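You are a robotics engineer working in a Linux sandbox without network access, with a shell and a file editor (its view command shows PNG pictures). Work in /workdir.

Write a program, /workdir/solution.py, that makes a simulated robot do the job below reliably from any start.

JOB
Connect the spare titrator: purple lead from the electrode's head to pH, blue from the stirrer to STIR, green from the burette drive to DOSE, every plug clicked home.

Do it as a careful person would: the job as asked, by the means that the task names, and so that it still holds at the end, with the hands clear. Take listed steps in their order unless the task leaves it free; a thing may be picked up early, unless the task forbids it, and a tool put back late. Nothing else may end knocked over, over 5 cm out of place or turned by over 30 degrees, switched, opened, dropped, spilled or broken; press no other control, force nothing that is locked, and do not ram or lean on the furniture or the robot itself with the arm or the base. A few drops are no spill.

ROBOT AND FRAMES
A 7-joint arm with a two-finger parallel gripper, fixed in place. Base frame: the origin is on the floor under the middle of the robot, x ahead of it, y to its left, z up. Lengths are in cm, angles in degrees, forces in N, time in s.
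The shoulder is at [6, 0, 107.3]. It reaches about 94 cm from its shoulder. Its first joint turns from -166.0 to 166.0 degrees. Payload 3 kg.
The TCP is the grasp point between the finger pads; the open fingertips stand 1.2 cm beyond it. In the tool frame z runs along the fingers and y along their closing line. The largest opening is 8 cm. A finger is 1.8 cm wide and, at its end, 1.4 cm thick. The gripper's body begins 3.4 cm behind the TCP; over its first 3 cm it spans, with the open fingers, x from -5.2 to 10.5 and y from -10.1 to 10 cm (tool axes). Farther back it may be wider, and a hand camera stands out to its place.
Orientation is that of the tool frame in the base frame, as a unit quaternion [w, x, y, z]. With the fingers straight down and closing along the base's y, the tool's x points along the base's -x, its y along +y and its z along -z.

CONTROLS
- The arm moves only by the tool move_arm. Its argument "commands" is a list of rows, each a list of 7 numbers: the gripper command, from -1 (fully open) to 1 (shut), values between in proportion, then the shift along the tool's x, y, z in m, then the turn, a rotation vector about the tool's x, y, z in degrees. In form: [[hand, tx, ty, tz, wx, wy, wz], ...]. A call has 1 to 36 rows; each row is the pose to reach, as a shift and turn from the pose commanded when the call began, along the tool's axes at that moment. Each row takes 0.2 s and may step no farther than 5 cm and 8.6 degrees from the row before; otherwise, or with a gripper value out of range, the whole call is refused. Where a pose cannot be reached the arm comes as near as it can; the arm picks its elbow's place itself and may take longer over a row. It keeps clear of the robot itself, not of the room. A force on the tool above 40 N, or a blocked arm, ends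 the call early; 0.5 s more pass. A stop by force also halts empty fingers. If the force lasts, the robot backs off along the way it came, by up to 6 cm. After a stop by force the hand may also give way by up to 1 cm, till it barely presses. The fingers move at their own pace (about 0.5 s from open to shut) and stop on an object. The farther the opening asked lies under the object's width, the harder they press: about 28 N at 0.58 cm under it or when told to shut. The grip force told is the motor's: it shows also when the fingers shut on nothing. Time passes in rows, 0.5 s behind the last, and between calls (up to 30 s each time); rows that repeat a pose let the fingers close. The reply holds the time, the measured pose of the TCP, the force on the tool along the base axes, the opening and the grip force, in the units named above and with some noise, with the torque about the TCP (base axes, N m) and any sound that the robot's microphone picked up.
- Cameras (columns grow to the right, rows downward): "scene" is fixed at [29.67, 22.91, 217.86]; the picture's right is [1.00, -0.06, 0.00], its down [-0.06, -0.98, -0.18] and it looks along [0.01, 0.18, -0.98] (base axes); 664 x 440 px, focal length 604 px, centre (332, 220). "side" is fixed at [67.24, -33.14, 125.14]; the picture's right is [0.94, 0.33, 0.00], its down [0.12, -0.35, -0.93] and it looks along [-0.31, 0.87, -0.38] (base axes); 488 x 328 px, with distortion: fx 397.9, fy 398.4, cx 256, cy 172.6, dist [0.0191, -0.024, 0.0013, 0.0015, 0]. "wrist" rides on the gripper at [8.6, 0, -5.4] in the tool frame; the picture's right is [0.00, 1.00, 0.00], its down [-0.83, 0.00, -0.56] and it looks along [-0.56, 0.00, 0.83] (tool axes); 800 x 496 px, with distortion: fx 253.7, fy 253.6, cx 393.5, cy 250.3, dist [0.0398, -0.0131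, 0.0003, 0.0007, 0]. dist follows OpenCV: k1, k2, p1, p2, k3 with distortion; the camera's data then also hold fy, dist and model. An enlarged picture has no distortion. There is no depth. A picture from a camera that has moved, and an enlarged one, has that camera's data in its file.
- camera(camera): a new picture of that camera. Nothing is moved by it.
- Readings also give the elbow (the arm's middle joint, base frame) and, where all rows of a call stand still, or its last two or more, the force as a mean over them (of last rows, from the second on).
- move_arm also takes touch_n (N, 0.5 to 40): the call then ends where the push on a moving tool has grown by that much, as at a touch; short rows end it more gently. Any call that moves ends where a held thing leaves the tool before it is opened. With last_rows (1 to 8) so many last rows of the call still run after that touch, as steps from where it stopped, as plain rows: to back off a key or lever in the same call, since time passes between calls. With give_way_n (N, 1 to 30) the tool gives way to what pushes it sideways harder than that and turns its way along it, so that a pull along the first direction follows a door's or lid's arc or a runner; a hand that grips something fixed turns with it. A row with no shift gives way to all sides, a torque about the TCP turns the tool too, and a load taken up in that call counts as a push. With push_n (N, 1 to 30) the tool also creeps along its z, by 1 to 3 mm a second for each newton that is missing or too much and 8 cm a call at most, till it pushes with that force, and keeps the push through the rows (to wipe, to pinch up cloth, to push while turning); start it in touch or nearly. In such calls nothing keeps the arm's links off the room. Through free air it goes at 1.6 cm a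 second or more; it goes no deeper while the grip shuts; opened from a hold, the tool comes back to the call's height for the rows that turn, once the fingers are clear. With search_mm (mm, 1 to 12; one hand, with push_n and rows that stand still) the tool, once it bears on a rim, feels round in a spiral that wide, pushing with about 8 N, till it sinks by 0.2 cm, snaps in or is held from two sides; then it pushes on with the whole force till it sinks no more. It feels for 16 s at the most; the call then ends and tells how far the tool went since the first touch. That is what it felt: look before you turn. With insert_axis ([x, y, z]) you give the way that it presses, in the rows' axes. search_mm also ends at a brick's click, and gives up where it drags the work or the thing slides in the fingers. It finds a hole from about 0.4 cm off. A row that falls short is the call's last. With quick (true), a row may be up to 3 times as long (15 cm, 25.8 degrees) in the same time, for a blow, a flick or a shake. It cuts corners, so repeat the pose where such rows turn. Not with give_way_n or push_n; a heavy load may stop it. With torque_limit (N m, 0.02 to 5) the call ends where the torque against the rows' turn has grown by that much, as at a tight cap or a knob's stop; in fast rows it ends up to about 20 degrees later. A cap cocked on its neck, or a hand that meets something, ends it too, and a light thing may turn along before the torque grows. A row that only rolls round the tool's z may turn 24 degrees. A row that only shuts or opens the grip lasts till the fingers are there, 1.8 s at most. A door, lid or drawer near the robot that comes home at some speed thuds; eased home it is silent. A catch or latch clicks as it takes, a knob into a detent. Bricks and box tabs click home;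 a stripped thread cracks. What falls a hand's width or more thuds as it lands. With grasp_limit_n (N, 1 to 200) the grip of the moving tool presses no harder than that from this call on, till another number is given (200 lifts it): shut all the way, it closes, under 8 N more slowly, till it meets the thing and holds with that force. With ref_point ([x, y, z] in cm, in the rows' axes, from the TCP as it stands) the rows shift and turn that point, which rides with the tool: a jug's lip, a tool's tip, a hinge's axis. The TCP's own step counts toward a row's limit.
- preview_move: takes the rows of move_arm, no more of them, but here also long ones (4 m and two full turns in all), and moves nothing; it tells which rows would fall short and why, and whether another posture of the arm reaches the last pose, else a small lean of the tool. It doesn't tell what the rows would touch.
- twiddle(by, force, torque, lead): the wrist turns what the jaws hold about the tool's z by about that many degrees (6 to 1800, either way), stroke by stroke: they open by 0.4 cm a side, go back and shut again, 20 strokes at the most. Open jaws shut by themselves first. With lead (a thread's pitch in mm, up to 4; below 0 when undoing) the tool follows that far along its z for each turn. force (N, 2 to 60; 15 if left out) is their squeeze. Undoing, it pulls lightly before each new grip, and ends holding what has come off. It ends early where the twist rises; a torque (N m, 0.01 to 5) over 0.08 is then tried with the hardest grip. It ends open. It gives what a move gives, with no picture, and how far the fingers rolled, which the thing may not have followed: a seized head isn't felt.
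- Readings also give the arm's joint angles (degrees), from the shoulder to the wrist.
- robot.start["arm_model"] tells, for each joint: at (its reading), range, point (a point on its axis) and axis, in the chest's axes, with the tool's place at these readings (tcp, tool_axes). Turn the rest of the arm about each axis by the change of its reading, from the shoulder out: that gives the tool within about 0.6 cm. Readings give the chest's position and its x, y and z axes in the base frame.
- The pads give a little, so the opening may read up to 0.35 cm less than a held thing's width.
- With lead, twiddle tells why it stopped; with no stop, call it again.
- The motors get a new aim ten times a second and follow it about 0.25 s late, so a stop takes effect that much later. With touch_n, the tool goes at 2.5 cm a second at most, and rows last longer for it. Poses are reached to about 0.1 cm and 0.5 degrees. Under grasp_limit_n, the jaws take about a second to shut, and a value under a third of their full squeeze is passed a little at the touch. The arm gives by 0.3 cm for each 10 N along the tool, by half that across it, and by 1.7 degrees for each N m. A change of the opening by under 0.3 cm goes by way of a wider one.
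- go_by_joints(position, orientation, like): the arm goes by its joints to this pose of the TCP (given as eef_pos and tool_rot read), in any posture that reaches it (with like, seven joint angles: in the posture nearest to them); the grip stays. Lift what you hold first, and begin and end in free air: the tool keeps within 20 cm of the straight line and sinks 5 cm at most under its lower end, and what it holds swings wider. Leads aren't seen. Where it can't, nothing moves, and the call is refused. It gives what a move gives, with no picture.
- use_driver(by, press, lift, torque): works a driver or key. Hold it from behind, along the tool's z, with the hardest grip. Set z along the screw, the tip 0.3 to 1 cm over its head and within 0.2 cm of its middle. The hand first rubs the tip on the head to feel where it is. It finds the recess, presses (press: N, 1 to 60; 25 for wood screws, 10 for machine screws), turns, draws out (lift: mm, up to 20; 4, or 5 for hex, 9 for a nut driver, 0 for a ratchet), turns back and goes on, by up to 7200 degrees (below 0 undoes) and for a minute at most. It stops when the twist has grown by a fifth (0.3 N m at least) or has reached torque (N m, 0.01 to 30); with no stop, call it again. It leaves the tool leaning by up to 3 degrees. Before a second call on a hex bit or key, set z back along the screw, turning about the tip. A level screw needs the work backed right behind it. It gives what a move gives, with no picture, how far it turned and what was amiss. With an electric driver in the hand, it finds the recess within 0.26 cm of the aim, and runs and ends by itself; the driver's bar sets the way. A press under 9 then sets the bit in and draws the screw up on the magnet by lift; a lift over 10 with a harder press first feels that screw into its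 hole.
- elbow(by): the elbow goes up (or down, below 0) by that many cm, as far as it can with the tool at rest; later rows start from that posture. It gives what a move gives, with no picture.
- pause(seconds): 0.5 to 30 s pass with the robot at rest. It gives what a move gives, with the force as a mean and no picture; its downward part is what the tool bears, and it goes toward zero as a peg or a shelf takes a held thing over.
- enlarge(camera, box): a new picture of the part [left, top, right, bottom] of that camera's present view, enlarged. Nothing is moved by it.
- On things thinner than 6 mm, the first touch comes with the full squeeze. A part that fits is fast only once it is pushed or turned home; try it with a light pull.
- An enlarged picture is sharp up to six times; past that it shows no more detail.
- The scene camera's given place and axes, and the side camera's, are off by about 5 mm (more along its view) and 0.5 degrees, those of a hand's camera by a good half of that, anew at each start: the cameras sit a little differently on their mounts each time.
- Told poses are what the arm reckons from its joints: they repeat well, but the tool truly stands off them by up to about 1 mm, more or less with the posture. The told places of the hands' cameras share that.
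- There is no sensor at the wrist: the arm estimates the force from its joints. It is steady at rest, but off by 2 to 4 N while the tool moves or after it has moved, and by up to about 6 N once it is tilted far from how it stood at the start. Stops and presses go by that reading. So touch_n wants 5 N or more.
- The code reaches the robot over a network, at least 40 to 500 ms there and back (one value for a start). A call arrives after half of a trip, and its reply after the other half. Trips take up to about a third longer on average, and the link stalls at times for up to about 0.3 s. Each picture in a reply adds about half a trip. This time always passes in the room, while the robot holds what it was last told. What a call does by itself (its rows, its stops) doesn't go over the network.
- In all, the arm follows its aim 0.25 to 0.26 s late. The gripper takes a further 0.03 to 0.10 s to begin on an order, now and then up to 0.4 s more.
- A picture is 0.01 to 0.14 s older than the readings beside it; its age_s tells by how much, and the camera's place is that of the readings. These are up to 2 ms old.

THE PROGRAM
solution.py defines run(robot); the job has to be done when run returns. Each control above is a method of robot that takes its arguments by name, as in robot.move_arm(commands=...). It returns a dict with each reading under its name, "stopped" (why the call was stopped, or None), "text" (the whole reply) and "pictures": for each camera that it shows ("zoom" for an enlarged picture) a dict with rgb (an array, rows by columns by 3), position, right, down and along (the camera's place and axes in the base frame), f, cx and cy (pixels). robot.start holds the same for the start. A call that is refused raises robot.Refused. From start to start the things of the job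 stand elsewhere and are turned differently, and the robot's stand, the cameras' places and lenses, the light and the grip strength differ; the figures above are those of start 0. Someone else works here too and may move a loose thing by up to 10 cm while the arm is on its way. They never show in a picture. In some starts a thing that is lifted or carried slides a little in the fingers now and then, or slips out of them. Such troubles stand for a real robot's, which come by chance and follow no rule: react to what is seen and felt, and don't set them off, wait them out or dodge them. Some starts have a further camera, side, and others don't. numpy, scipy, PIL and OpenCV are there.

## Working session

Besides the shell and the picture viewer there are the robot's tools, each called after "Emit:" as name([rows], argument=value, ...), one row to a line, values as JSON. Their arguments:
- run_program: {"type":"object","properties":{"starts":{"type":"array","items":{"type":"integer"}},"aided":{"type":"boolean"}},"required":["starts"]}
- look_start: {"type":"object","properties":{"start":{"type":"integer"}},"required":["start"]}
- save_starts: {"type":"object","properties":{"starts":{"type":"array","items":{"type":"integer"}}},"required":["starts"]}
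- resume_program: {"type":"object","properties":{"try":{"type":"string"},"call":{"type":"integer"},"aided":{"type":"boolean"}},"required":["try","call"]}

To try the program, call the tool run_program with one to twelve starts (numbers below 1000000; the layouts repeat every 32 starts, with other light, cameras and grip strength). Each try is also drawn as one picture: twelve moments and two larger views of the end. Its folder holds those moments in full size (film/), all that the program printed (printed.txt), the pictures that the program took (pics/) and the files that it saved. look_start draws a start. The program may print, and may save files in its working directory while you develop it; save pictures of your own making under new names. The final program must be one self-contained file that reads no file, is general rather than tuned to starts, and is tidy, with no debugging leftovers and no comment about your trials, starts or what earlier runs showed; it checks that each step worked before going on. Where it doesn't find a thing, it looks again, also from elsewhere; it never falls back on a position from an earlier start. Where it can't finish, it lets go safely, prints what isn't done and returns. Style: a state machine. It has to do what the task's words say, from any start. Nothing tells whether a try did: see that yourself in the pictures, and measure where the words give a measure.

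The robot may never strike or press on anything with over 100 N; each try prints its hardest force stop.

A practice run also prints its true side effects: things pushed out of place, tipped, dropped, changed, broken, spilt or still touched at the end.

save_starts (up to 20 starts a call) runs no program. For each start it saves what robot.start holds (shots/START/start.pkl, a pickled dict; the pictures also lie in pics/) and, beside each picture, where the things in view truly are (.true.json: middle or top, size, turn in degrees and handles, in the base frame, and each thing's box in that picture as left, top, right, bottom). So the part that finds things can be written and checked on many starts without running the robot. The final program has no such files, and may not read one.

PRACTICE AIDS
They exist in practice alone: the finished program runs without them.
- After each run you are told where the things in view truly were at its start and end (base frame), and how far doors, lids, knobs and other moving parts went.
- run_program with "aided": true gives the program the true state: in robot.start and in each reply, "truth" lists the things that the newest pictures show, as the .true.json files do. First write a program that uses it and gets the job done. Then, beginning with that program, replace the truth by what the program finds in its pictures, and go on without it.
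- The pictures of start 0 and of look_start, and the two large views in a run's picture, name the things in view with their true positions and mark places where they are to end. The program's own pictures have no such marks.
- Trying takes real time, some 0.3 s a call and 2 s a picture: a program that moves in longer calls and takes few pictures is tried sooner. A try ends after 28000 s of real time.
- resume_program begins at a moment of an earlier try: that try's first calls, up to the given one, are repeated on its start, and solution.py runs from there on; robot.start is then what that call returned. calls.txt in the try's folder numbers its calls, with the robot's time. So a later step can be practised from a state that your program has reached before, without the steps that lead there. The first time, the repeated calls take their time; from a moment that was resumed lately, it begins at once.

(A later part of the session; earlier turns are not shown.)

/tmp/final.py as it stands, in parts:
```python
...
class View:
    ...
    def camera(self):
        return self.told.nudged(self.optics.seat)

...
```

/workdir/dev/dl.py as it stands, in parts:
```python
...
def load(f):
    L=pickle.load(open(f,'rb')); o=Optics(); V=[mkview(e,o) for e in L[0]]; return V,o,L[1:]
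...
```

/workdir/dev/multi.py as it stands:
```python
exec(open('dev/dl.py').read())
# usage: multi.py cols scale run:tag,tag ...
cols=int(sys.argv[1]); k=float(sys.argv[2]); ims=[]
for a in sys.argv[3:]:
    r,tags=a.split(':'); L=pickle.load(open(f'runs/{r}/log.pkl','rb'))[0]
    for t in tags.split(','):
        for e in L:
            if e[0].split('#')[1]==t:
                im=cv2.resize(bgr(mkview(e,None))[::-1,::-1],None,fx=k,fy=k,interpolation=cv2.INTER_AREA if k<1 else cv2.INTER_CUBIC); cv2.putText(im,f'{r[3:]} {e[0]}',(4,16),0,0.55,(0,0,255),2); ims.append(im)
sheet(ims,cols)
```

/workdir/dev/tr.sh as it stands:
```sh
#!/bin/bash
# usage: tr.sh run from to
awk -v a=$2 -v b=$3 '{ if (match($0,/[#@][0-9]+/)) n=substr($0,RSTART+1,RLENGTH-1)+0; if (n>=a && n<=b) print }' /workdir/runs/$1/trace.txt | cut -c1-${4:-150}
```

View /workdir/view/a.png

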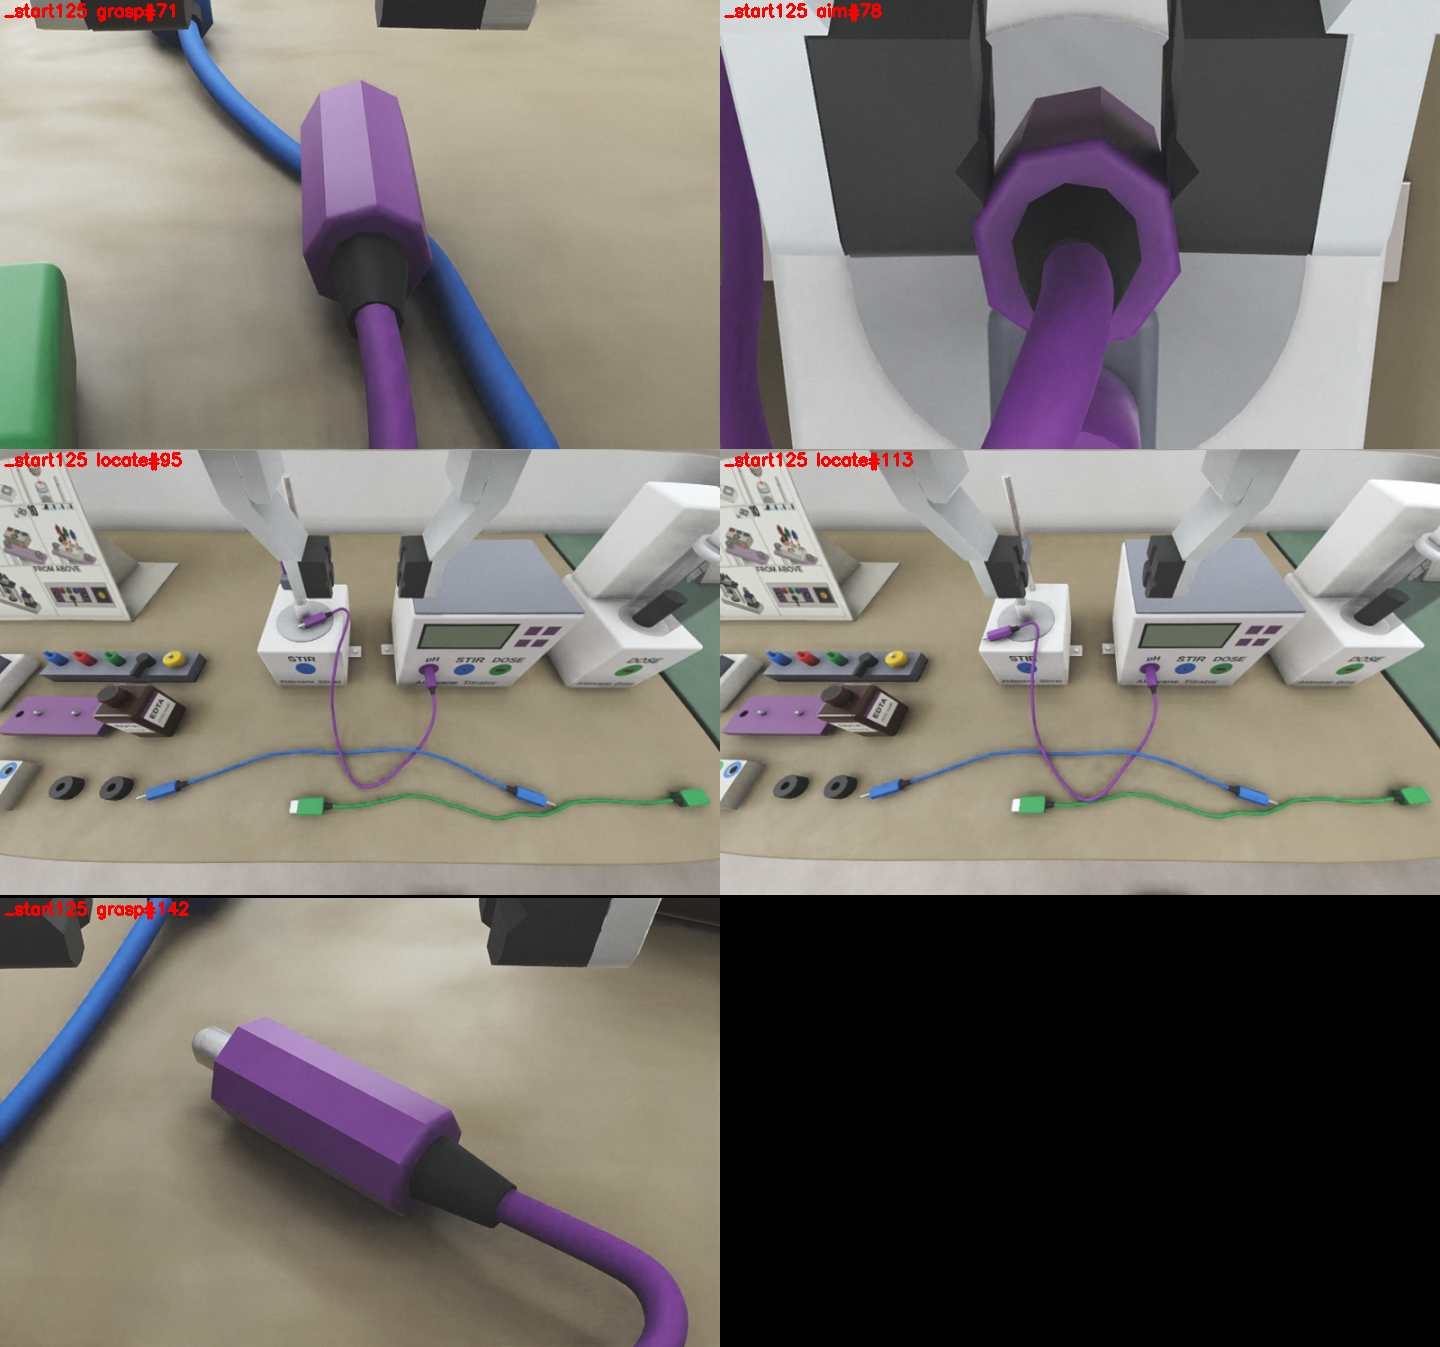

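```bash
cd /workdir && python3 -W ignore dev/multi.py 2 0.9 048_start125:79,87,131,138,140,152; dev/tr.sh 048_start125 150 160 140; cat src/50_plugs.py
```

```text
   #150 t243 move 2 u29.87 v15.73 z1.63 h90 F [0, 1, 0] w 2.77 [99, 39, -5, 116, 31, 20, -68]   
   #151 t244 move 4 u29.87 v15.71 z6.61 h90 F [1, 1, -1] w 2.77 [101, 32, -7, 118, 28, 24, -65]   
locate @151 the electrode's head 
choose @151 the electrode's head 
locate @151 the electrode's head 
   #152 t248 move 16 u14.01 v10.04 z27.01 h-0 F [0, 1, 0] w 2.77 [102, 4, -24, 124, 2, 53, 32]   
measure @153 the electrode's head purple u31.55 v19.61 z0.64 h138
   #154 t254 move 19 u30.54 v18.62 z19.65 h138 F [0, 1, 1] w 1.87 [99, 17, -4, 118, 9, 46, -94]   
     fit_lying_plug u31.71 v19.55 z0.66 h137 dip -0.0 seen 0.90
grasp @155 the electrode's head 
   #156 t256 move 4 u29.93 v18.58 z4.00 h137 F [0, 2, 0] w 1.87 [85, 36, 6, 114, 37, 37, -124]   
     fit_lying_plug u31.73 v19.59 z0.67 h138 dip -3.5 seen 0.41
     fit_raised_plug u31.70 v19.60 z0.72 h139 dip -4.8 seen 0.38
   #158 t259 move 1 u29.89 v17.69 z2.78 h138 F [0, 1, -1] w 1.87 [84, 38, 6, 112, 37, 37, -125]   
   #159 t262 move 7 u30.01 v17.64 z1.54 h137 F [-1, 1, 2] w 1.87 [84, 40, 7, 112, 37, 36, -125]   
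   #160 t263 move 2 u30.03 v17.64 z1.51 h137 F [-2, 2, 3] w 1.26 [85, 40, 7, 112, 37, 35, -125]   
lift @160 the electrode's head 
# ---------------------------------------------------------------- plugs
# A plug's pose has its origin in the middle of the body's front face and x pointing along the pin.

BODY_LENGTH, SLEEVE_LENGTH, CABLE_RADIUS = 3.0, 1.0, 0.2


def polygon(radius, corners, phase=0.0):
    angle = np.radians(phase) + np.arange(corners) * 2 * np.pi / corners
    return radius * np.column_stack([np.cos(angle), np.sin(angle)])


def section_at(x, section):
    return np.column_stack([np.full(len(section), x), section])


class Shape:
    """The build of one kind of plug; its body's edges are rounded by bevel."""

    def __init__(self, width, height, pin, section, bevel, rolls):
        self.width, self.height, self.pin, self.bevel, self.rolls = width, height, pin, bevel, rolls
        self.roll_spread = 2.0 if len(rolls) == 1 else 30.0
        inset = section * (1 - 2 * bevel / np.array([width, height]))
        self.corners = np.vstack([section_at(x, s) for depth, s in
                                  ((0, inset), (0.3 * bevel, 0.3 * inset + 0.7 * section), (bevel, section))
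                                  for x in (-depth, depth - BODY_LENGTH)])


def rounded_box(width, height, radius):
    arc = polygon(radius, 16, 11.25)
    return arc + np.sign(arc) * [width / 2 - radius, height / 2 - radius]


OCTAGON = polygon(0.7, 8, 22.5)
SHAPES = {"purple": Shape(1.293, 1.293, 1.0, OCTAGON, 0.04, (0, -11, 11, 22)),
          "blue": Shape(1.293, 1.293, 1.4, OCTAGON, 0.04, (0, -11, 11, 22)),
          "green": Shape(1.7, 1.3, 0.9, rounded_box(1.7, 1.3, 0.15), 0.15, (0,))}
BODY_MIDDLE, BODY_REAR = np.array([-BODY_LENGTH / 2, 0, 0]), np.array([-BODY_LENGTH, 0, 0])
PLUG_ENDS = np.array([[1.0, 0, 0], [-BODY_LENGTH - SLEEVE_LENGTH, 0, 0]])
ABOVE_NOSE = np.array([[0, y, z] for y in (-0.3, 0, 0.3) for z in (0.85, 1.0, 1.15, 1.3)])
SLEEVE = np.vstack([section_at(-BODY_LENGTH, polygon(0.42, 10)),
                    section_at(-BODY_LENGTH - SLEEVE_LENGTH, polygon(0.28, 10))])


def hull(pixels):
    """The indices of the pixels' convex hull, in order."""
    return cv2.convexHull(pixels.astype(np.float32), returnPoints=False).ravel()


def depth_inside(pixels, shape):
    """How deep each pixel lies in the convex hull of a shape's pixels (below 0 outside)."""
    contour = shape[hull(shape)].astype(np.float32)
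    return np.array([cv2.pointPolygonTest(contour, (float(u), float(v)), True) for u, v in pixels])


def silhouette(view, pose, corners, count):
    """The outline of a convex body as a view sees it."""
    pixels = view.project(pose(corners))
    order = hull(pixels)
    order = np.append(order, order[0])
    length = np.concatenate([[0], np.cumsum(np.linalg.norm(np.diff(pixels[order], axis=0), axis=1) + 1e-9)])
    at = (np.arange(count) + 0.5) / count * length[-1]
    i = np.searchsorted(length, at) - 1
    start, tangents = corners[order[i]], corners[order[i + 1]] - corners[order[i]]
    share = (at - length[i]) / (length[i + 1] - length[i])
    return Outline(start + share[:, None] * tangents, tangents, corners.mean(axis=0))


def match_body(view, colour, pose, reach):
    """Matches a plug's silhouette, leaving out what its own sleeve hides. The reach is in cm."""
    outline = silhouette(view, pose, SHAPES[colour].corners, 56)
    if pose.local(view.camera.p)[0] < -BODY_LENGTH:
        hidden = depth_inside(view.project(pose(outline.points)), view.project(pose(SLEEVE))) > -1
        outline = outline.only(~hidden)
    return Match(view, view.tints[colour], outline, pose, max(1.5, reach * view.scale(pose.p)), 4)


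def fit_plug(views, colour, guess, pivot, spread, reaches):
    """Fits a plug within a spread of a guess: shifts, and turns about a pivot.

    Returns its pose and for each view the share of its outline that was seen there.
    """
    placed = lambda x: (guess * Pose(pivot)).nudged(x) * Pose(-pivot)
    x = np.zeros(6)
    for reach in reaches:
        matches = [match_body(view, colour, placed(x), reach) for view in views]
        blurs = [max(0.5, 0.25 * reach * view.scale(guess.p)) for view in views]
        x = solve(lambda x: np.concatenate([m.misses(placed(x)) / b for m, b in zip(matches, blurs)]),
                  x, lambda x: x / np.array(spread))
    pose = placed(x)
    return pose, [m.agreement(pose, max(1.0, 0.06 * m.view.scale(pose.p))) for m in matches]


def fit_lying_plug(views, colour, guess):
    """Fits a plug on the bench. One view can't tell its height and dip, which then stay as guessed."""
    shape = SHAPES[colour]
    spread = (2, 2, 0.02, 3, 0.5, 40) if len(views) == 1 else (2, 2, 0.2, shape.roll_spread, 3, 40)
    starts = [guess.nudged([0, 0, 0, roll, 0, 0]) for roll in (shape.rolls if len(views) > 1 else [0])]
    fits = [fit_plug(views, colour, start, BODY_MIDDLE, spread, (0.6, 0.4, 0.25, 0.15, 0.1)) for start in starts]
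    pose, seen = max(fits, key=lambda fit: sum(fit[1]))
    return Pose(pose.p, level_axes(pose.heading, pose.dip)), min(seen)


def fit_raised_plug(views, colour, guess):
    """Fits a plug that other leads hold off the bench, somewhere on the first view's ray through the guess."""
    middle = guess * Pose(BODY_MIDDLE)
    ray = views[0].camera.p - middle.p
    starts = [middle.shifted(lift * ray / ray[2]) * Pose([0, 0, 0], level_axes(0, dip)) * Pose(-BODY_MIDDLE)
              for lift, dip in itertools.product((0.7, 1.5, 2.3, 3.1, 4.0, 5.0), (-20, 0, 20))]
    spread = (1, 1, 1, 20, 15, 20)
    fits = [fit_plug(views, colour, start, BODY_MIDDLE, spread, (0.5, 0.3, 0.15, 0.1)) for start in starts]
    pose, seen = max(fits, key=lambda fit: min(fit[1]))
    return Pose(pose.p, level_axes(pose.heading, pose.dip)), min(seen)


def lies_covered(view, colour, plug):
    """Whether another lead lies on a plug where the fingers are to hold it."""
    half = SHAPES[colour].width / 2 - 0.15
    top = view.project(plug([[x, y, 0.9] for x in np.linspace(-3.4, -1.4, 15) for y in np.linspace(-half, half, 9)]))
    return sum(sample(view.masks[other], top).mean() for other in HUES if other != colour) > 0.08


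def fit_seated_plug(view, colour, mouth):
    """The pose of a plug that sticks in a socket, or None where none is seen. It begins where the sleeve does."""
    gaps, facing = np.arange(-0.1, 1.5, 0.02), 0.42 * unit(mouth.local(view.camera.p) * [0, 1, 1])
    points = [[BODY_REAR + facing - [gap + step, 0, 0] for step in np.linspace(-0.2, 0.2, 10)] for gap in gaps]
    coloured = sample(view.purity(colour), view.project(mouth(points)))
    drops = coloured[:, :5].mean(axis=1) - coloured[:, 5:].mean(axis=1)
    starts = [mouth.nudged([-gaps[np.argmax(drops)], 0, 0, roll, 0, 0]) for roll in SHAPES[colour].rolls]
    fits = [fit_plug([view], colour, start, np.zeros(3), (0.1, 0.04, 0.04, 12, 2, 3), (0.25, 0.15, 0.1))
            for start in starts]
    pose, (seen,) = max(fits, key=lambda fit: fit[1])
    return pose if drops.max() > 0.5 and seen > 0.45 else None


def fit_held_plug(view, colour, guess):
    """The pose of the plug between the fingers, seen from behind, or None where it isn't seen."""
    shape, tint, rear = SHAPES[colour], view.purity(colour), guess * Pose(BODY_REAR)
    placed = lambda x: rear.nudged(x) * Pose(-BODY_REAR)
    marks = (Outline.of_circle(0.41, 24, -BODY_LENGTH).inside_out()
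             + Outline.of_circle(CABLE_RADIUS, 16, -BODY_LENGTH - SLEEVE_LENGTH))
    outline = lambda pose: silhouette(view, pose, shape.corners, 64) + marks

    slides = np.array(list(itertools.product(np.arange(-0.9, 0.91, 0.3), [0], np.arange(-0.9, 0.91, 0.04))))
    steps, best = np.array([0.05, 0.15]) * view.scale(rear.p), -np.inf
    for roll, pitch in itertools.product(shape.rolls, range(-30, 21, 2)):
        pose = placed(np.array([0, 0, 0, roll, pitch, 0.0]))
        edges = outline(pose)
        _, normals = edges.drawn(view, pose)
        pixels = view.project(pose(edges.points)[None] + (slides @ rear.R.T)[:, None])
        above = placed(np.array([0, 0, 0, 0, pitch, 0.0]))(ABOVE_NOSE)
        drop = np.mean([sample(tint, pixels - s * normals) - sample(tint, pixels + s * normals) for s in steps], axis=0)
        beyond = np.clip(2 * sample(tint, view.project(above[None] + (slides @ rear.R.T)[:, None])) - 0.5, 0, 1)
        contrast = (drop.mean(axis=1) - 0.25 * beyond.mean(axis=1)
                    - 0.002 * abs(pitch) - 0.04 * np.linalg.norm(slides, axis=1))
        if contrast.max() > best:
            best, x = contrast.max(), np.array([*slides[np.argmax(contrast)], roll, pitch, 0])

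    spread = np.array([0.4, 0.1, 0.5, shape.roll_spread, 8.0, 0.3])
    for reach in (0.12, 0.08, 0.05, 0.03):
        pixels = reach * view.scale(rear.p)
        match = Match(view, tint, outline(placed(x)), placed(x), pixels, 0.06)
        x = solve(lambda x: match.misses(placed(x)) / (0.3 * pixels), x, lambda x: x / spread)
    seen = match.agreement(placed(x), 0.025 * view.scale(rear.p))
    return placed(x) * Pose([0, 0, 0], rotation([-x[3], 0, 0])) if seen > 0.5 else None


def plug_evidence(view, colour, pose):
    """How much a body's ends look like a plug's (0 to 2): a dark sleeve or a bright pin, and a cable behind."""
    behind = lambda steps, sides: pose([[-BODY_LENGTH - s, y, 0.15] for s in steps for y in sides])
    beside = view.project(pose([[x, y, -0.7] for x in (-4, -2, 0) for y in (-1.8, 1.8)]))
    around = np.percentile(-sample(view.dark, beside), 60)
    sleeve = view.project(behind((0.4, 0.6, 0.8), (-0.1, 0.1)))
    dark = (-sample(view.dark, sleeve) < 0.62 * around) & (sample(view.tints[colour], sleeve) < 0.12 * around)
    ahead = lambda sides: -sample(view.dark, view.project(pose([[x, y, 0.1] for x in (0.4, 0.7) for y in sides])))
    bright = ahead(np.arange(-0.45, 0.46, 0.15)).max() > 1.25 * max(around, *ahead((-1.8, -1.3, 1.3, 1.8)))
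    cable = view.project(behind((1.4, 1.8, 2.2), np.arange(-0.6, 0.61, 0.15)))
    coloured = np.max([sample(view.masks[other], cable) * (1.0 if other == colour else 0.4) for other in HUES], axis=0)
    return max(dark.mean(), 0.75 * bright) + coloured.reshape(3, -1).max(axis=1).mean()


def turned_round(pose):
    return pose * Pose(BODY_REAR, level_axes(180))


# ---------------------------------------------------------------- the electrode

HEAD_RADIUS, HEAD_LENGTH = 0.85, 2.33
HEAD = np.vstack([section_at(x, polygon(HEAD_RADIUS, 24)) for x in (0, HEAD_LENGTH)])


def find_head(view, stirrer):
    """The pose of the socket in the electrode's head, which stands over the stirrer, or None."""
    count, _, stats, middles = cv2.connectedComponentsWithStats(view.masks["purple"].astype(np.uint8))
    for label in range(1, count):
        middle = view.on_plane([middles[label]], stirrer([5.5, 0, 0]), stirrer.R[:, 0])[0]
        _, side, height = stirrer.local(middle)
        head = Pose(middle + HEAD_LENGTH / 2 * UP, level_axes(stirrer.heading + 180, 90))
        drawn = view.project(head(HEAD)).astype(np.float32)
        share = stats[label, cv2.CC_STAT_AREA] / max(cv2.contourArea(drawn[hull(drawn)]), 1)
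        if abs(side) < 4 and 6 < height < 20 and 0.55 < share < 1.6:
            return head
    return None


def fit_head(views, head):
    """Fits the electrode's head to views from different sides; None where they don't agree."""
    x = np.zeros(3)
    for reach in (1.0, 0.6, 0.3, 0.15, 0.1):
        pose = head * Pose(x)
        matches = [Match(view, view.tints["purple"], silhouette(view, pose, HEAD, 64), pose,
                         reach * view.scale(head.p), 3) for view in views]
        x = solve(lambda x: np.concatenate([m.misses(head * Pose(x)) / (0.25 * reach * m.view.scale(head.p))
                                            for m in matches]), x, lambda x: x / 3)
    head = head * Pose(x)
    return head if all(m.agreement(head, 0.08 * m.view.scale(head.p)) > 0.55 for m in matches) else None


def refit_socket(view, socket):
    """A socket's pose, shifted to where an enlarged view shows its rim."""
    placed = lambda x: socket.pose * Pose(x)
    rim = silhouette(view, socket.pose, HEAD, 64) if socket.upright else RING
    x, scale = np.zeros(3), view.scale(socket.pose.p)
    for reach in (0.35, 0.15, 0.08):
        match = Match(view, view.tints[socket.colour], rim, placed(x), reach * scale, 2)
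        x = solve(lambda x: match.misses(placed(x)) / (0.3 * reach * scale), x, lambda x: x / [0.07, 0.15, 0.15])
    return placed(x) if match.agreement(placed(x), max(1.5, 0.04 * scale)) > 0.4 else socket.pose
```

View /workdir/view/a.png

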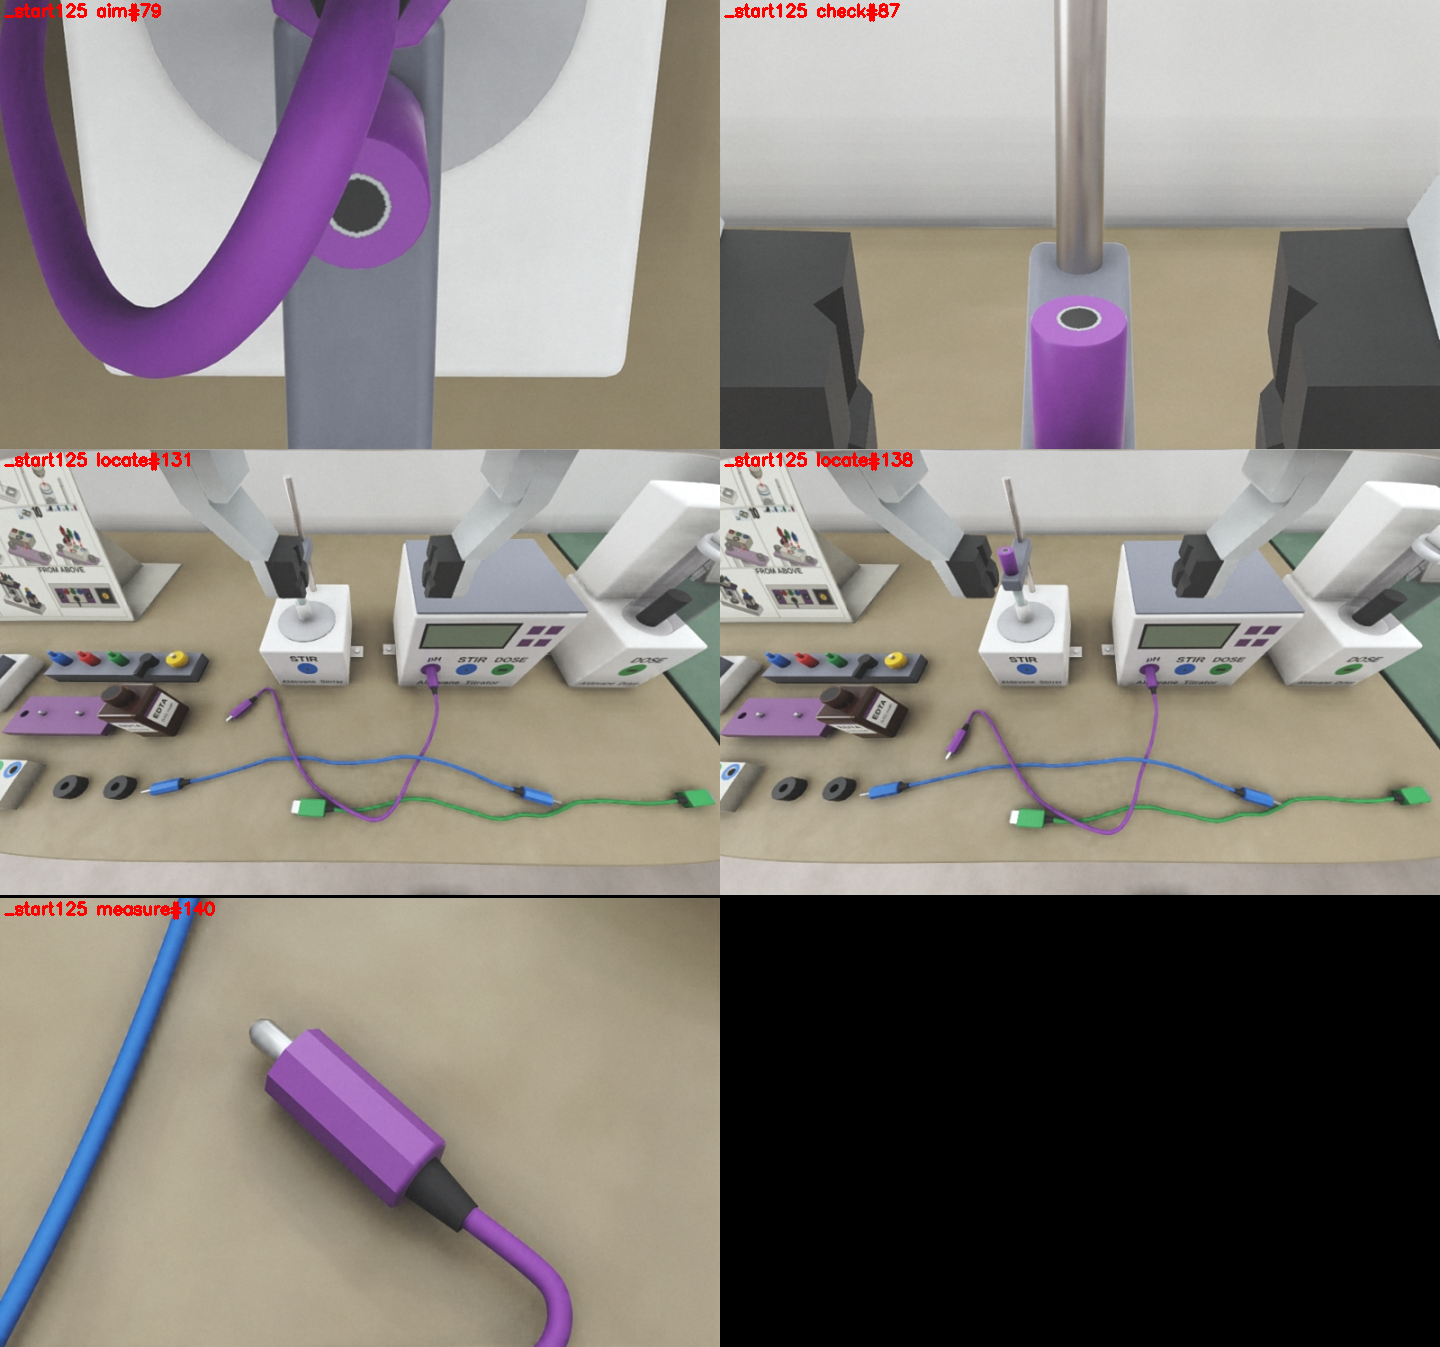

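```bash
cd /workdir && ls runs/048_start125/film; cat dev/film.py; cat runs/048_start125/printed.txt | tail -20; grep -n "thud" runs/048_start125/calls.txt | head; python3 - <<'E'
import pickle
s=pickle.load(open('/workdir/runs/048_start125/states.pkl','rb'))
print(type(s), len(s))
try:
    print(list(s.keys())[:10])
except Exception as e: print(str(s[0])[:600])
E
```

```text
00_0s.png
01_29s.png
02_52s.png
03_76s.png
04_100s.png
05_127s.png
06_171s.png
07_217s.png
08_270s.png
09_340s.png
10_421s.png
11_498s.png
import cv2,glob,sys,numpy as np
r=sys.argv[1]; fs=sorted(glob.glob(f'runs/{r}/film/*.png')); ims=[cv2.imread(fs[int(i)]) for i in sys.argv[2].split(',')]
print(ims[0].shape); k=float(sys.argv[3]) if sys.argv[3:] else 1
ims=[cv2.resize(i,None,fx=k,fy=k,interpolation=cv2.INTER_AREA) for i in ims]
while len(ims)%2: ims.append(ims[0]*0)
cv2.imwrite('view/a.png',np.vstack([np.hstack(ims[i:i+2]) for i in range(0,len(ims),2)]))
Not done: the green lead isn't home in the burette drive.
Not done: the green lead isn't home in DOSE.
 | pH@15 mvg@25 OK | head@50 mvp@60 loc mea gra lif car aim ins rel che | head@91 loc unw(JOINTS) loc tow@103 loc tow@121(#124 touch) rakp@131 loc mea gra(thud, thud, thud) lif layp@146 loc | head@151 loc mea gra lif car aim ins(#168 touch) bac car aim INS rel che | rrer@181 OK | STIR@202 OK | rive@222 loc | DOSE@232 loc | rive@242 loc | DOSE@252 loc ins che che che che ins | rive@272 loc | DOSE@282 loc | rive@292 loc | DOSE@302 loc ins fin rep cpu 48 MB 426 plugged [1, 1, 1, 1, 0, 0]
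<class 'dict'> 55
[15, 17, 25, 30, 32, 40, 41, 48, 50, 52]
```

View /workdir/runs/048_start125/film.png

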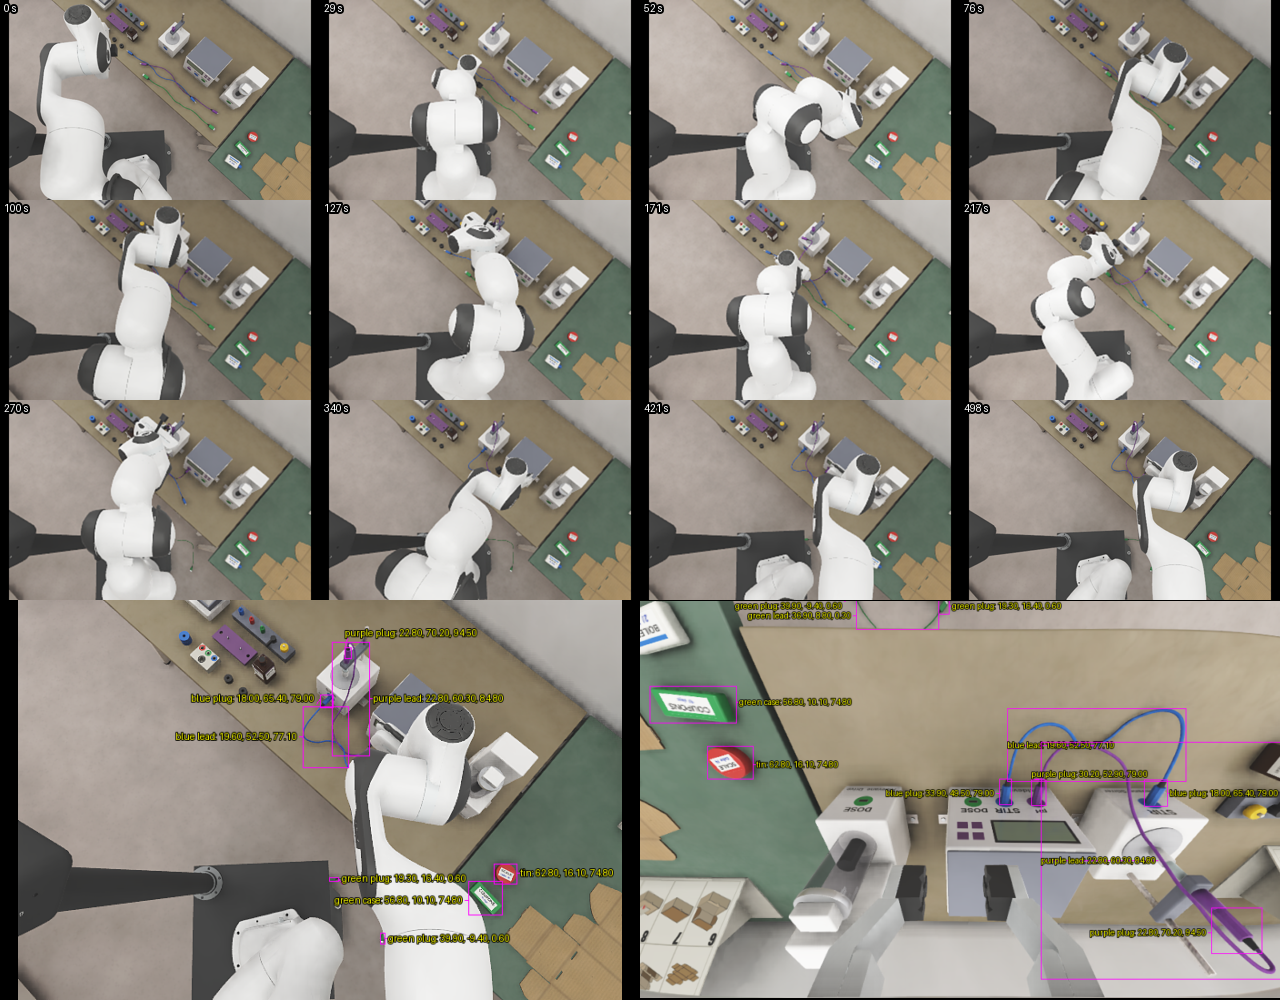

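```bash
cd /workdir && awk '$0 ~ / 2[123][0-9]\.[0-9]/' runs/048_start125/calls.txt | cut -c1-140 | head -50; head -3 runs/048_start125/calls.txt; cat dev/mk.sh
```

```text
130 210.2 s move_arm
131 210.4 s camera
132 213.8 s move_arm
133 214.8 s move_arm
134 217.1 s move_arm
135 218.8 s move_arm
136 219.9 s move_arm
137 222.5 s move_arm
138 222.7 s camera
139 227.5 s move_arm
140 227.8 s enlarge
141 229.7 s move_arm
142 229.9 s enlarge
143 231.4 s move_arm
144 233.5 s move_arm
145 235.4 s move_arm
146 236.5 s move_arm
147 238.2 s move_arm
148 239.2 s move_arm
1 3.5 s move_arm
2 3.8 s camera
3 6.0 s move_arm
#!/bin/bash
# usage: mk.sh ['extra python']
cd /workdir; cat src/[1-8]*.py dev/trace.py > solution.py; echo "$1" >> solution.py; python3 -m py_compile solution.py && date
```

```bash
cd /workdir && cat > solution.py <<'E'
def run(robot):
    for i in range(5):
        r = robot.camera(camera="wrist")
        print(r["clock"], [(t.get("name"), t.get("middle")) for t in r.get("truth", []) if "green" in str(t.get("name"))])
        r = robot.pause(seconds=4)
        print(r.get("heard"))
E
```

```text
(no output)
```

Emit:
resume_program(try="048_start125", call=137, aided=true)

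```text
start 125: the program crashed; ended at 223 s after 1 calls; force stops 0; side effects: none; picture: runs/049_start125/film.png
truly, at the start (base frame, cm): green lead middle [24.6, 37.0, 74.3]; green plug middle [7.5, 51.6, 74.6], turned 49.0 degrees; green plug middle [41.5, 22.2, 74.6], turned -131.0 degrees; blue lead middle [16.4, 52.6, 74.3]; blue plug middle [-1.3, 66.5, 74.7], turned 51.0 degrees; blue plug middle [32.9, 37.6, 74.7], turned -143.0 degrees; purple lead middle [25.9, 46.2, 74.4]; purple plug middle [6.6, 59.2, 74.7], turned 78.0 degrees; purple plug middle [44.1, 30.3, 74.7], turned -125.0 degrees; head thumb nut middle [-6.2, 70.9, 74.8], turned -45.0 degrees; square titrant bottle middle [0.6, 76.2, 78.4], turned -45.0 degrees; head thumb nut middle [-10.4, 75.2, 74.8], turned -45.0 degrees
truly, at the end (base frame, cm): green lead middle [24.6, 37.1, 74.3]; green plug middle [8.1, 52.2, 74.6], turned 41.0 degrees; green plug middle [41.5, 22.2, 74.6], turned -131.0 degrees; blue lead middle [14.8, 52.6, 75.4]; blue plug middle [-2.5, 67.0, 74.7], turned 55.0 degrees; blue plug middle [28.3, 35.1, 74.8], turned -171.0 degrees; purple lead middle [14.8, 53.6, 75.9]; purple plug middle [6.4, 66.4, 74.7], turned -59.0 degrees; purple plug middle [30.2, 52.9, 79.0], turned -45.0 degrees; square titrant bottle middle [0.6, 76.2, 78.4], turned -45.0 degrees; head thumb nut middle [-6.2, 70.9, 74.8], turned -45.0 degrees; vent filter middle [6.3, 82.9, 76.8], turned -45.0 degrees; valve lever middle [2.4, 85.3, 76.3], turned -45.0 degrees; head thumb nut middle [-10.4, 75.2, 74.8], turned -45.0 degrees
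truly, parts that move: mailer left inner wall turns from 90 (shut) to 0 (open) degrees: 0 at the start, 0 to 0 on the way, 0 at the end; mailer left wall top turns from 90 (shut) to 0 (open) degrees: 0 at the start, 0 to 0 on the way, 0 at the end
Traceback (most recent call last):
  File "solution.py", line 4, in run
    print(r["clock"], [(t.get("name"), t.get("middle")) for t in r.get("truth", []) if "green" in str(t.get("name"))])
          ~^^^^^^^^^
KeyError: 'clock'
```

```bash
cd /workdir && cat > solution.py <<'E'
def run(robot):
    for i in range(5):
        r = robot.camera(camera="wrist")
        print([{k: v for k, v in t.items() if k in ("middle", "turned")} for t in r.get("truth", []) if "green plug" in str(t)])
        r = robot.pause(seconds=4)
        print(r.get("heard"))
E
```

```text
(no output)
```

Emit:
resume_program(try="048_start125", call=137, aided=true)

```text
start 125: the program ran to its end; ended at 248 s after 10 calls; force stops 0; side effects: none; picture: runs/050_start125/film.png
truly, at the start (base frame, cm): green lead middle [24.6, 37.0, 74.3]; green plug middle [7.5, 51.6, 74.6], turned 49.0 degrees; green plug middle [41.5, 22.2, 74.6], turned -131.0 degrees; blue lead middle [16.4, 52.6, 74.3]; blue plug middle [-1.3, 66.5, 74.7], turned 51.0 degrees; blue plug middle [32.9, 37.6, 74.7], turned -143.0 degrees; purple lead middle [25.9, 46.2, 74.4]; purple plug middle [6.6, 59.2, 74.7], turned 78.0 degrees; purple plug middle [44.1, 30.3, 74.7], turned -125.0 degrees; head thumb nut middle [-6.2, 70.9, 74.8], turned -45.0 degrees; square titrant bottle middle [0.6, 76.2, 78.4], turned -45.0 degrees; head thumb nut middle [-10.4, 75.2, 74.8], turned -45.0 degrees
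truly, at the end (base frame, cm): green lead middle [24.6, 37.1, 74.3]; green plug middle [8.1, 52.2, 74.6], turned 41.0 degrees; green plug middle [41.5, 22.2, 74.6], turned -131.0 degrees; blue lead middle [14.8, 52.6, 75.4]; blue plug middle [-2.5, 67.0, 74.7], turned 55.0 degrees; blue plug middle [28.3, 35.1, 74.8], turned -171.0 degrees; purple lead middle [14.8, 53.6, 75.9]; purple plug middle [6.4, 66.4, 74.7], turned -59.0 degrees; purple plug middle [30.2, 52.9, 79.0], turned -45.0 degrees; square titrant bottle middle [0.6, 76.2, 78.4], turned -45.0 degrees; head thumb nut middle [-6.2, 70.9, 74.8], turned -45.0 degrees; vent filter middle [6.3, 82.9, 76.8], turned -45.0 degrees; valve lever middle [2.4, 85.3, 76.3], turned -45.0 degrees; head thumb nut middle [-10.4, 75.2, 74.8], turned -45.0 degrees
[{}, {}]
None
[{}, {}]
None
[{}, {}]
None
[{}, {}]
None
[{}, {}]
None
```

```bash
cd /workdir && cat dev/trace.py | head -90; python3 - <<'E'
import pickle
s=pickle.load(open('/workdir/runs/048_start125/log.pkl','rb'))
print(type(s), len(s))
e=s[139] if isinstance(s,list) else None
print({k:(str(v)[:100]) for k,v in e.items()} if isinstance(e,dict) else str(e)[:800])
E
```

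```text
# ======== development harness
import re,pickle,sys,types,zlib,time as _time
LOG=[]; CALLS=[0]; STATE=['']; JOB=[None]
View.__getstate__=lambda s:{k:v for k,v in s.__dict__.items() if k not in('rgb','dark','hsv','masks','tints')}
Arm.__getstate__=lambda s:{k:v for k,v in s.__dict__.items() if k not in('robot',)}
Chart.__getstate__=lambda s:{'frame':s.frame}
Chart.__setstate__=lambda s,d:s.__init__(d['frame'])
def B(p):
    b=JOB[0].bench; q=b.frame.local(p.p); return 'u%.2f v%.2f z%.2f h%.0f'%(q[1],-q[0],q[2],b.heading(p))
class Spy:
    def __init__(s,r): s.r=r; s.start=r.start; s.Refused=r.Refused
    def __getattr__(s,n):
        def f(**k):
            CALLS[0]+=1
            r=getattr(s.r,n)(**k)
            if 'eef_pos' in r and JOB[0].bench and n not in('camera','enlarge'):
                w,x,y,z=r['tool_rot']; t=Pose(r['eef_pos'],Rotation.from_quat([x,y,z,w]).as_matrix())
                print('   #%d t%.0f'%(CALLS[0],r['clock']),n[:4],len(k.get('commands',[])),B(t),'F',(np.array(r['ft_force'])@JOB[0].bench.frame.R).round(0).astype(int).tolist(),'w',r['grip_width'],np.round(r['joint angles']).astype(int).tolist(),r.get('heard',''),(r['stopped'] or '')[:(400 if 'limit' in (r['stopped'] or '') else 60)],r.get('the tool went since the first touch',''),file=FULL)
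                if r['stopped'] and 'push_n' not in k: NOTES.append('#%d %s'%(CALLS[0],'touch' if 'as was asked' in r['stopped'] else re.sub(r'in row \d+: |the force on the tool passed its | \(the read.*','',r['stopped'][8:80])))
                if any('out of reach' in x for x in r): NOTES.append('#%d short'%CALLS[0])
                if n=='go_by_joints': NOTES.append('JOINTS')
                if 'push_n' in k: NOTES.append('feel')
                if r.get('heard'): NOTES.append(str(r['heard']))
            return r
        return f
NOTES=[]
def _keep(f):
    def g(s,*a):
        v=f(s,*a); LOG.append((f'{STATE[0]}#{CALLS[0]}',cv2.imencode('.png',v.raw,[16,1])[1],v.told.p,v.told.R,v.focal,v.centre,v.dist,v.tool.p,v.tool.R,v.opening)); return v
    return g
Arm.look=_keep(Arm.look); Arm.zoom=_keep(Arm.zoom)
def _tell(name,fmt):
    f=globals()[name]
    def g(*a):
        r=f(*a)
        try: t=fmt(r,*a)
        except Exception as e: t=repr(e)
        if t: print('    ',name,t,file=FULL)
        return r
    globals()[name]=g
def _rel(a,b):
    d=a.inverse()*b; return '%s %s'%(d.p.round(2).tolist(),rotation_vector(d.R).round(1).tolist())
_tell('fit_lying_plug',lambda r,v,c,g:'' if v[0].dist.any() else f'{B(r[0])} dip {np.degrees(-r[0].R[2,0]):.1f} seen {r[1]:.2f}')
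_tell('fit_held_plug',lambda r,v,c,g:_rel(g,r) if r else 'NONE')
_tell('refit_socket',lambda r,v,s:_rel(s.pose,r) if r is not s.pose else 'KEPT')
_tell('fit_seated_plug',lambda r,v,c,s:c+' '+(_rel(s,r) if r else 'NONE'))
_tell('fit_raised_plug',lambda r,v,c,g:f'{B(r[0])} dip {r[0].dip:.1f} seen {r[1]:.2f}')
_tell('lies_covered',lambda r,*a:r and 'COVERED')
_tell('plan_spot',lambda r,b,v,p,*a:STATE[0]=='lay_down' and f'{p.colour} {B(p.pose)} -> {r and B(r)}')
_tell('plan_rake',lambda r,b,v,p,*a:f'plug {B(p.pose)} -> '+(f'op {r[0]} {B(r[1])} => {B(r[2])}' if r else 'NONE'))
_tell('plan_tow',lambda r,b,v,c,l,*a:f'{c} from {l[0].round(1)} len {len(l)/2} -> '+(f'{B(r[1])} => {B(r[2])}' if r else 'NONE'))
def run(robot):
    global FULL
    _m=types.ModuleType(__name__); _m.__dict__.update(globals()); sys.modules[__name__]=_m
    FULL=open('trace.txt','w'); spy=Spy(robot); line=[]
    if RESUME:
        f,n=RESUME; job,name=pickle.load(open(f'/workdir/runs/{f}/states.pkl','rb'))[n]; job=pickle.loads(zlib.decompress(job) if job[:1]==b'x' else job); job.__dict__.setdefault('taboo',None); job.__dict__.setdefault('last_try',16); job.__dict__.pop('spot',None); job.__dict__.setdefault('swivels',itertools.cycle(SWIVELS)); job.arm.__dict__.setdefault('cramped',False); [k.__dict__.setdefault('pushes',0) for k in job.bench.sockets]; job.arm.robot=spy; job.arm.note(robot.start); state=getattr(job,name); CALLS[0]=int(n)
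    else: job=Job(spy); state=job.search
    JOB[0]=job; states={}; t0=_time.process_time()
    try:
        while state and len(line)<MAXSTEPS and not STOP(job,state.__name__):
            n=STATE[0]=state.__name__
            if n in('choose','locate','carry','inspect','measure','rake','check','aim','lay_down') and CALLS[0] not in states: states[CALLS[0]]=(zlib.compress(pickle.dumps(job),1),n)
            print(f'{n} @{CALLS[0]}',job.socket.name if job.socket else '',job.plug.colour+' '+B(job.plug.pose) if n in('measure','rake') else '',file=FULL); FULL.flush()
            c=CALLS[0]; state=state()
            line.append((n[:3] if n!='choose' else '\n'+job.socket.name[-4:] if state==job.locate else '')+(f'{job.plug.colour[0]}@{c}' if n in('rake','put_down','regrip','lay_down') else f'@{c}' if n=='tow' else f'@{c}' if (n=='choose' and state==job.locate) else '')+('('+';'.join(NOTES)+')' if NOTES else '')); NOTES.clear()
    finally:
        t=re.sub(r' +',' ',' '.join(line).replace('\n','| ')); t=re.sub(r'ins\((#\d+ touch;)?snap\)','INS',t).replace('loc mea gra lif car aim INS rel che','OK').replace('loc mea gra lif lay','mv').replace('ins che che che che che che ins fin rep','END').replace('sea sur','').replace('loc rak','rak'); print(t,end=' '); import resource; print('cpu %.0f'%(_time.process_time()-t0),'MB',resource.getrusage(0).ru_maxrss//1000,'plugged',[int(s.plugged) for s in job.bench.sockets] if job.bench else None)
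        states[CALLS[0]]=(zlib.compress(pickle.dumps(job),1),state.__name__ if state else 'finish')
        FULL.close(); pickle.dump((LOG,),open('log.pkl','wb')); pickle.dump(states,open('states.pkl','wb'))
RESUME=None; MAXSTEPS=220; STOP=lambda job,n:False
<class 'tuple'> 1
None
```

```bash
cd /workdir && dev/mk.sh "RESUME=('048_start125',136); MAXSTEPS=4
_n=Arm.note
def note(s,r):
    _n(s,r)
    q=s.robot.r.camera(camera='scene')
    print(CALLS[0],[{k:v for k,v in t.items() if k not in('box','size','name')} for t in q.get('truth',[]) if 'green plug' in str(t) or 'green lead' in str(t)])
Arm.note=note"
```

```text
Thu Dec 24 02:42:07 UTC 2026
```

Emit:
resume_program(try="048_start125", call=136, aided=true)

```text
start 125: the program ran to its end; ended at 240 s after 18 calls; force stops 0; side effects: leads purplea is still touched; picture: runs/051_start125/film.png
truly, at the start (base frame, cm): green lead middle [24.6, 37.0, 74.3]; green plug middle [7.5, 51.6, 74.6], turned 49.0 degrees; green plug middle [41.5, 22.2, 74.6], turned -131.0 degrees; blue lead middle [16.4, 52.6, 74.3]; blue plug middle [-1.3, 66.5, 74.7], turned 51.0 degrees; blue plug middle [32.9, 37.6, 74.7], turned -143.0 degrees; purple lead middle [25.9, 46.2, 74.4]; purple plug middle [6.6, 59.2, 74.7], turned 78.0 degrees; purple plug middle [44.1, 30.3, 74.7], turned -125.0 degrees; head thumb nut middle [-6.2, 70.9, 74.8], turned -45.0 degrees; square titrant bottle middle [0.6, 76.2, 78.4], turned -45.0 degrees; head thumb nut middle [-10.4, 75.2, 74.8], turned -45.0 degrees
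truly, at the end (base frame, cm): green lead middle [24.3, 36.7, 74.3]; green plug middle [6.5, 50.5, 74.6], turned 50.0 degrees; green plug middle [41.5, 22.2, 74.6], turned -131.0 degrees; blue lead middle [14.8, 52.5, 75.4]; blue plug middle [-2.5, 66.9, 74.7], turned 55.0 degrees; blue plug middle [28.3, 35.1, 74.8], turned 172.0 degrees; purple lead middle [14.2, 51.7, 76.4]; purple plug middle [5.2, 67.0, 76.8], turned -110.0 degrees; purple plug middle [30.2, 52.9, 79.0], turned -45.0 degrees; square titrant bottle middle [0.6, 76.2, 78.4], turned -45.0 degrees; head thumb nut middle [-6.2, 70.9, 74.8], turned -45.0 degrees; vent filter middle [6.3, 82.9, 76.8], turned -45.0 degrees; head thumb nut middle [-10.4, 75.2, 74.8], turned -45.0 degrees; valve lever middle [2.4, 85.3, 76.3], turned -45.0 degrees; green hose union middle [0.1, 89.2, 77.0], turned -45.0 degrees; union holder middle [0.1, 89.2, 75.1], turned -45.0 degrees
truly, parts that move: mailer left inner wall turns from 90 (shut) to 0 (open) degrees: 0 at the start, 0 to 0 on the way, 0 at the end; mailer left wall top turns from 90 (shut) to 0 (open) degrees: 0 at the start, 0 to 0 on the way, 0 at the end
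[39.8, 23.7, 74.6], [9.6, 50.5, 74.6], [9.6, 50.5, 74.6]], 'top_z': 74.6}, {'centre': [8.1, 52.2, 74.6], 'yaw': 41.0, 'tilt': 90, 'foot_top_z': [74.0, 75.3]}, {'centre': [41.5, 22.2, 74.6], 'yaw': -131.0, 'tilt': 90, 'foot_top_z': [74.0, 75.3]}]
137 [{'centre': [24.6, 37.1, 74.3], 'corners': [[39.8, 23.7, 74.6], [39.8, 23.7, 74.6], [9.6, 50.5, 74.6], [9.6, 50.5, 74.6]], 'top_z': 74.6}, {'centre': [8.1, 52.2, 74.6], 'yaw': 41.0, 'tilt': 90, 'foot_top_z': [74.0, 75.3]}, {'centre': [41.5, 22.2, 74.6], 'yaw': -131.0, 'tilt': 90, 'foot_top_z': [74.0, 75.3]}]
139 [{'centre': [24.6, 37.1, 74.3], 'corners': [[39.8, 23.7, 74.6], [39.8, 23.7, 74.6], [9.6, 50.5, 74.6], [9.6, 50.5, 74.6]], 'top_z': 74.6}, {'centre': [8.1, 52.2, 74.6], 'yaw': 41.0, 'tilt': 90, 'foot_top_z': [74.0, 75.3]}, {'centre': [41.5, 22.2, 74.6], 'yaw': -131.0, 'tilt': 90, 'foot_top_z': [74.0, 75.3]}]
141 [{'centre': [24.6, 37.1, 74.3], 'corners': [[39.8, 23.7, 74.6], [39.8, 23.7, 74.6], [9.6, 50.5, 74.6], [9.6, 50.5, 74.6]], 'top_z': 74.6}, {'centre': [8.1, 52.2, 74.6], 'yaw': 41.0, 'tilt': 90, 'foot_top_z': [74.0, 75.3]}, {'centre': [41.5, 22.2, 74.6], 'yaw': -131.0, 'tilt': 90, 'foot_top_z': [74.0, 75.3]}]
143 [{'centre': [24.6, 37.1, 74.3], 'corners': [[39.8, 23.7, 74.6], [39.8, 23.7, 74.6], [9.6, 50.5, 74.6], [9.6, 50.5, 74.6]], 'top_z': 74.6}, {'centre': [8.1, 52.2, 74.6], 'yaw': 41.0, 'tilt': 90, 'foot_top_z': [74.0, 75.3]}, {'centre': [41.5, 22.2, 74.6], 'yaw': -131.0, 'tilt': 90, 'foot_top_z': [74.0, 75.3]}]
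144 [{'centre': [24.6, 37.1, 74.3], 'corners': [[39.8, 23.7, 74.6], [39.8, 23.7, 74.6], [9.6, 50.5, 74.6], [9.6, 50.5, 74.6]], 'top_z': 74.6}, {'centre': [8.1, 52.2, 74.6], 'yaw': 41.0, 'tilt': 90, 'foot_top_z': [74.0, 75.3]}, {'centre': [41.5, 22.2, 74.6], 'yaw': -131.0, 'tilt': 90, 'foot_top_z': [74.0, 75.3]}]
145 [{'centre': [24.3, 36.7, 74.3], 'corners': [[39.8, 23.7, 74.6], [39.8, 23.7, 74.6], [8.3, 49.1, 74.6], [8.3, 49.1, 74.6]], 'top_z': 74.6}, {'centre': [6.5, 50.5, 74.6], 'yaw': 50.0, 'tilt': 90, 'foot_top_z': [74.0, 75.3]}, {'centre': [41.5, 22.2, 74.6], 'yaw': -130.0, 'tilt': 90, 'foot_top_z': [74.0, 75.3]}]
146 [{'centre': [24.3, 36.7, 74.3], 'corners': [[39.8, 23.7, 74.6], [39.8, 23.7, 74.6], [8.3, 49.1, 74.6], [8.3, 49.1, 74.6]], 'top_z': 74.6}, {'centre': [6.5, 50.5, 74.6], 'yaw': 50.0, 'tilt': 90, 'foot_top_z': [74.0, 75.3]}, {'centre': [41.5, 22.2, 74.6], 'yaw': -131.0, 'tilt': 90, 'foot_top_z': [74.0, 75.3]}]
loc mea gra lif cpu 2 MB 194 plugged [1, 0, 0, 0, 0, 0]
```

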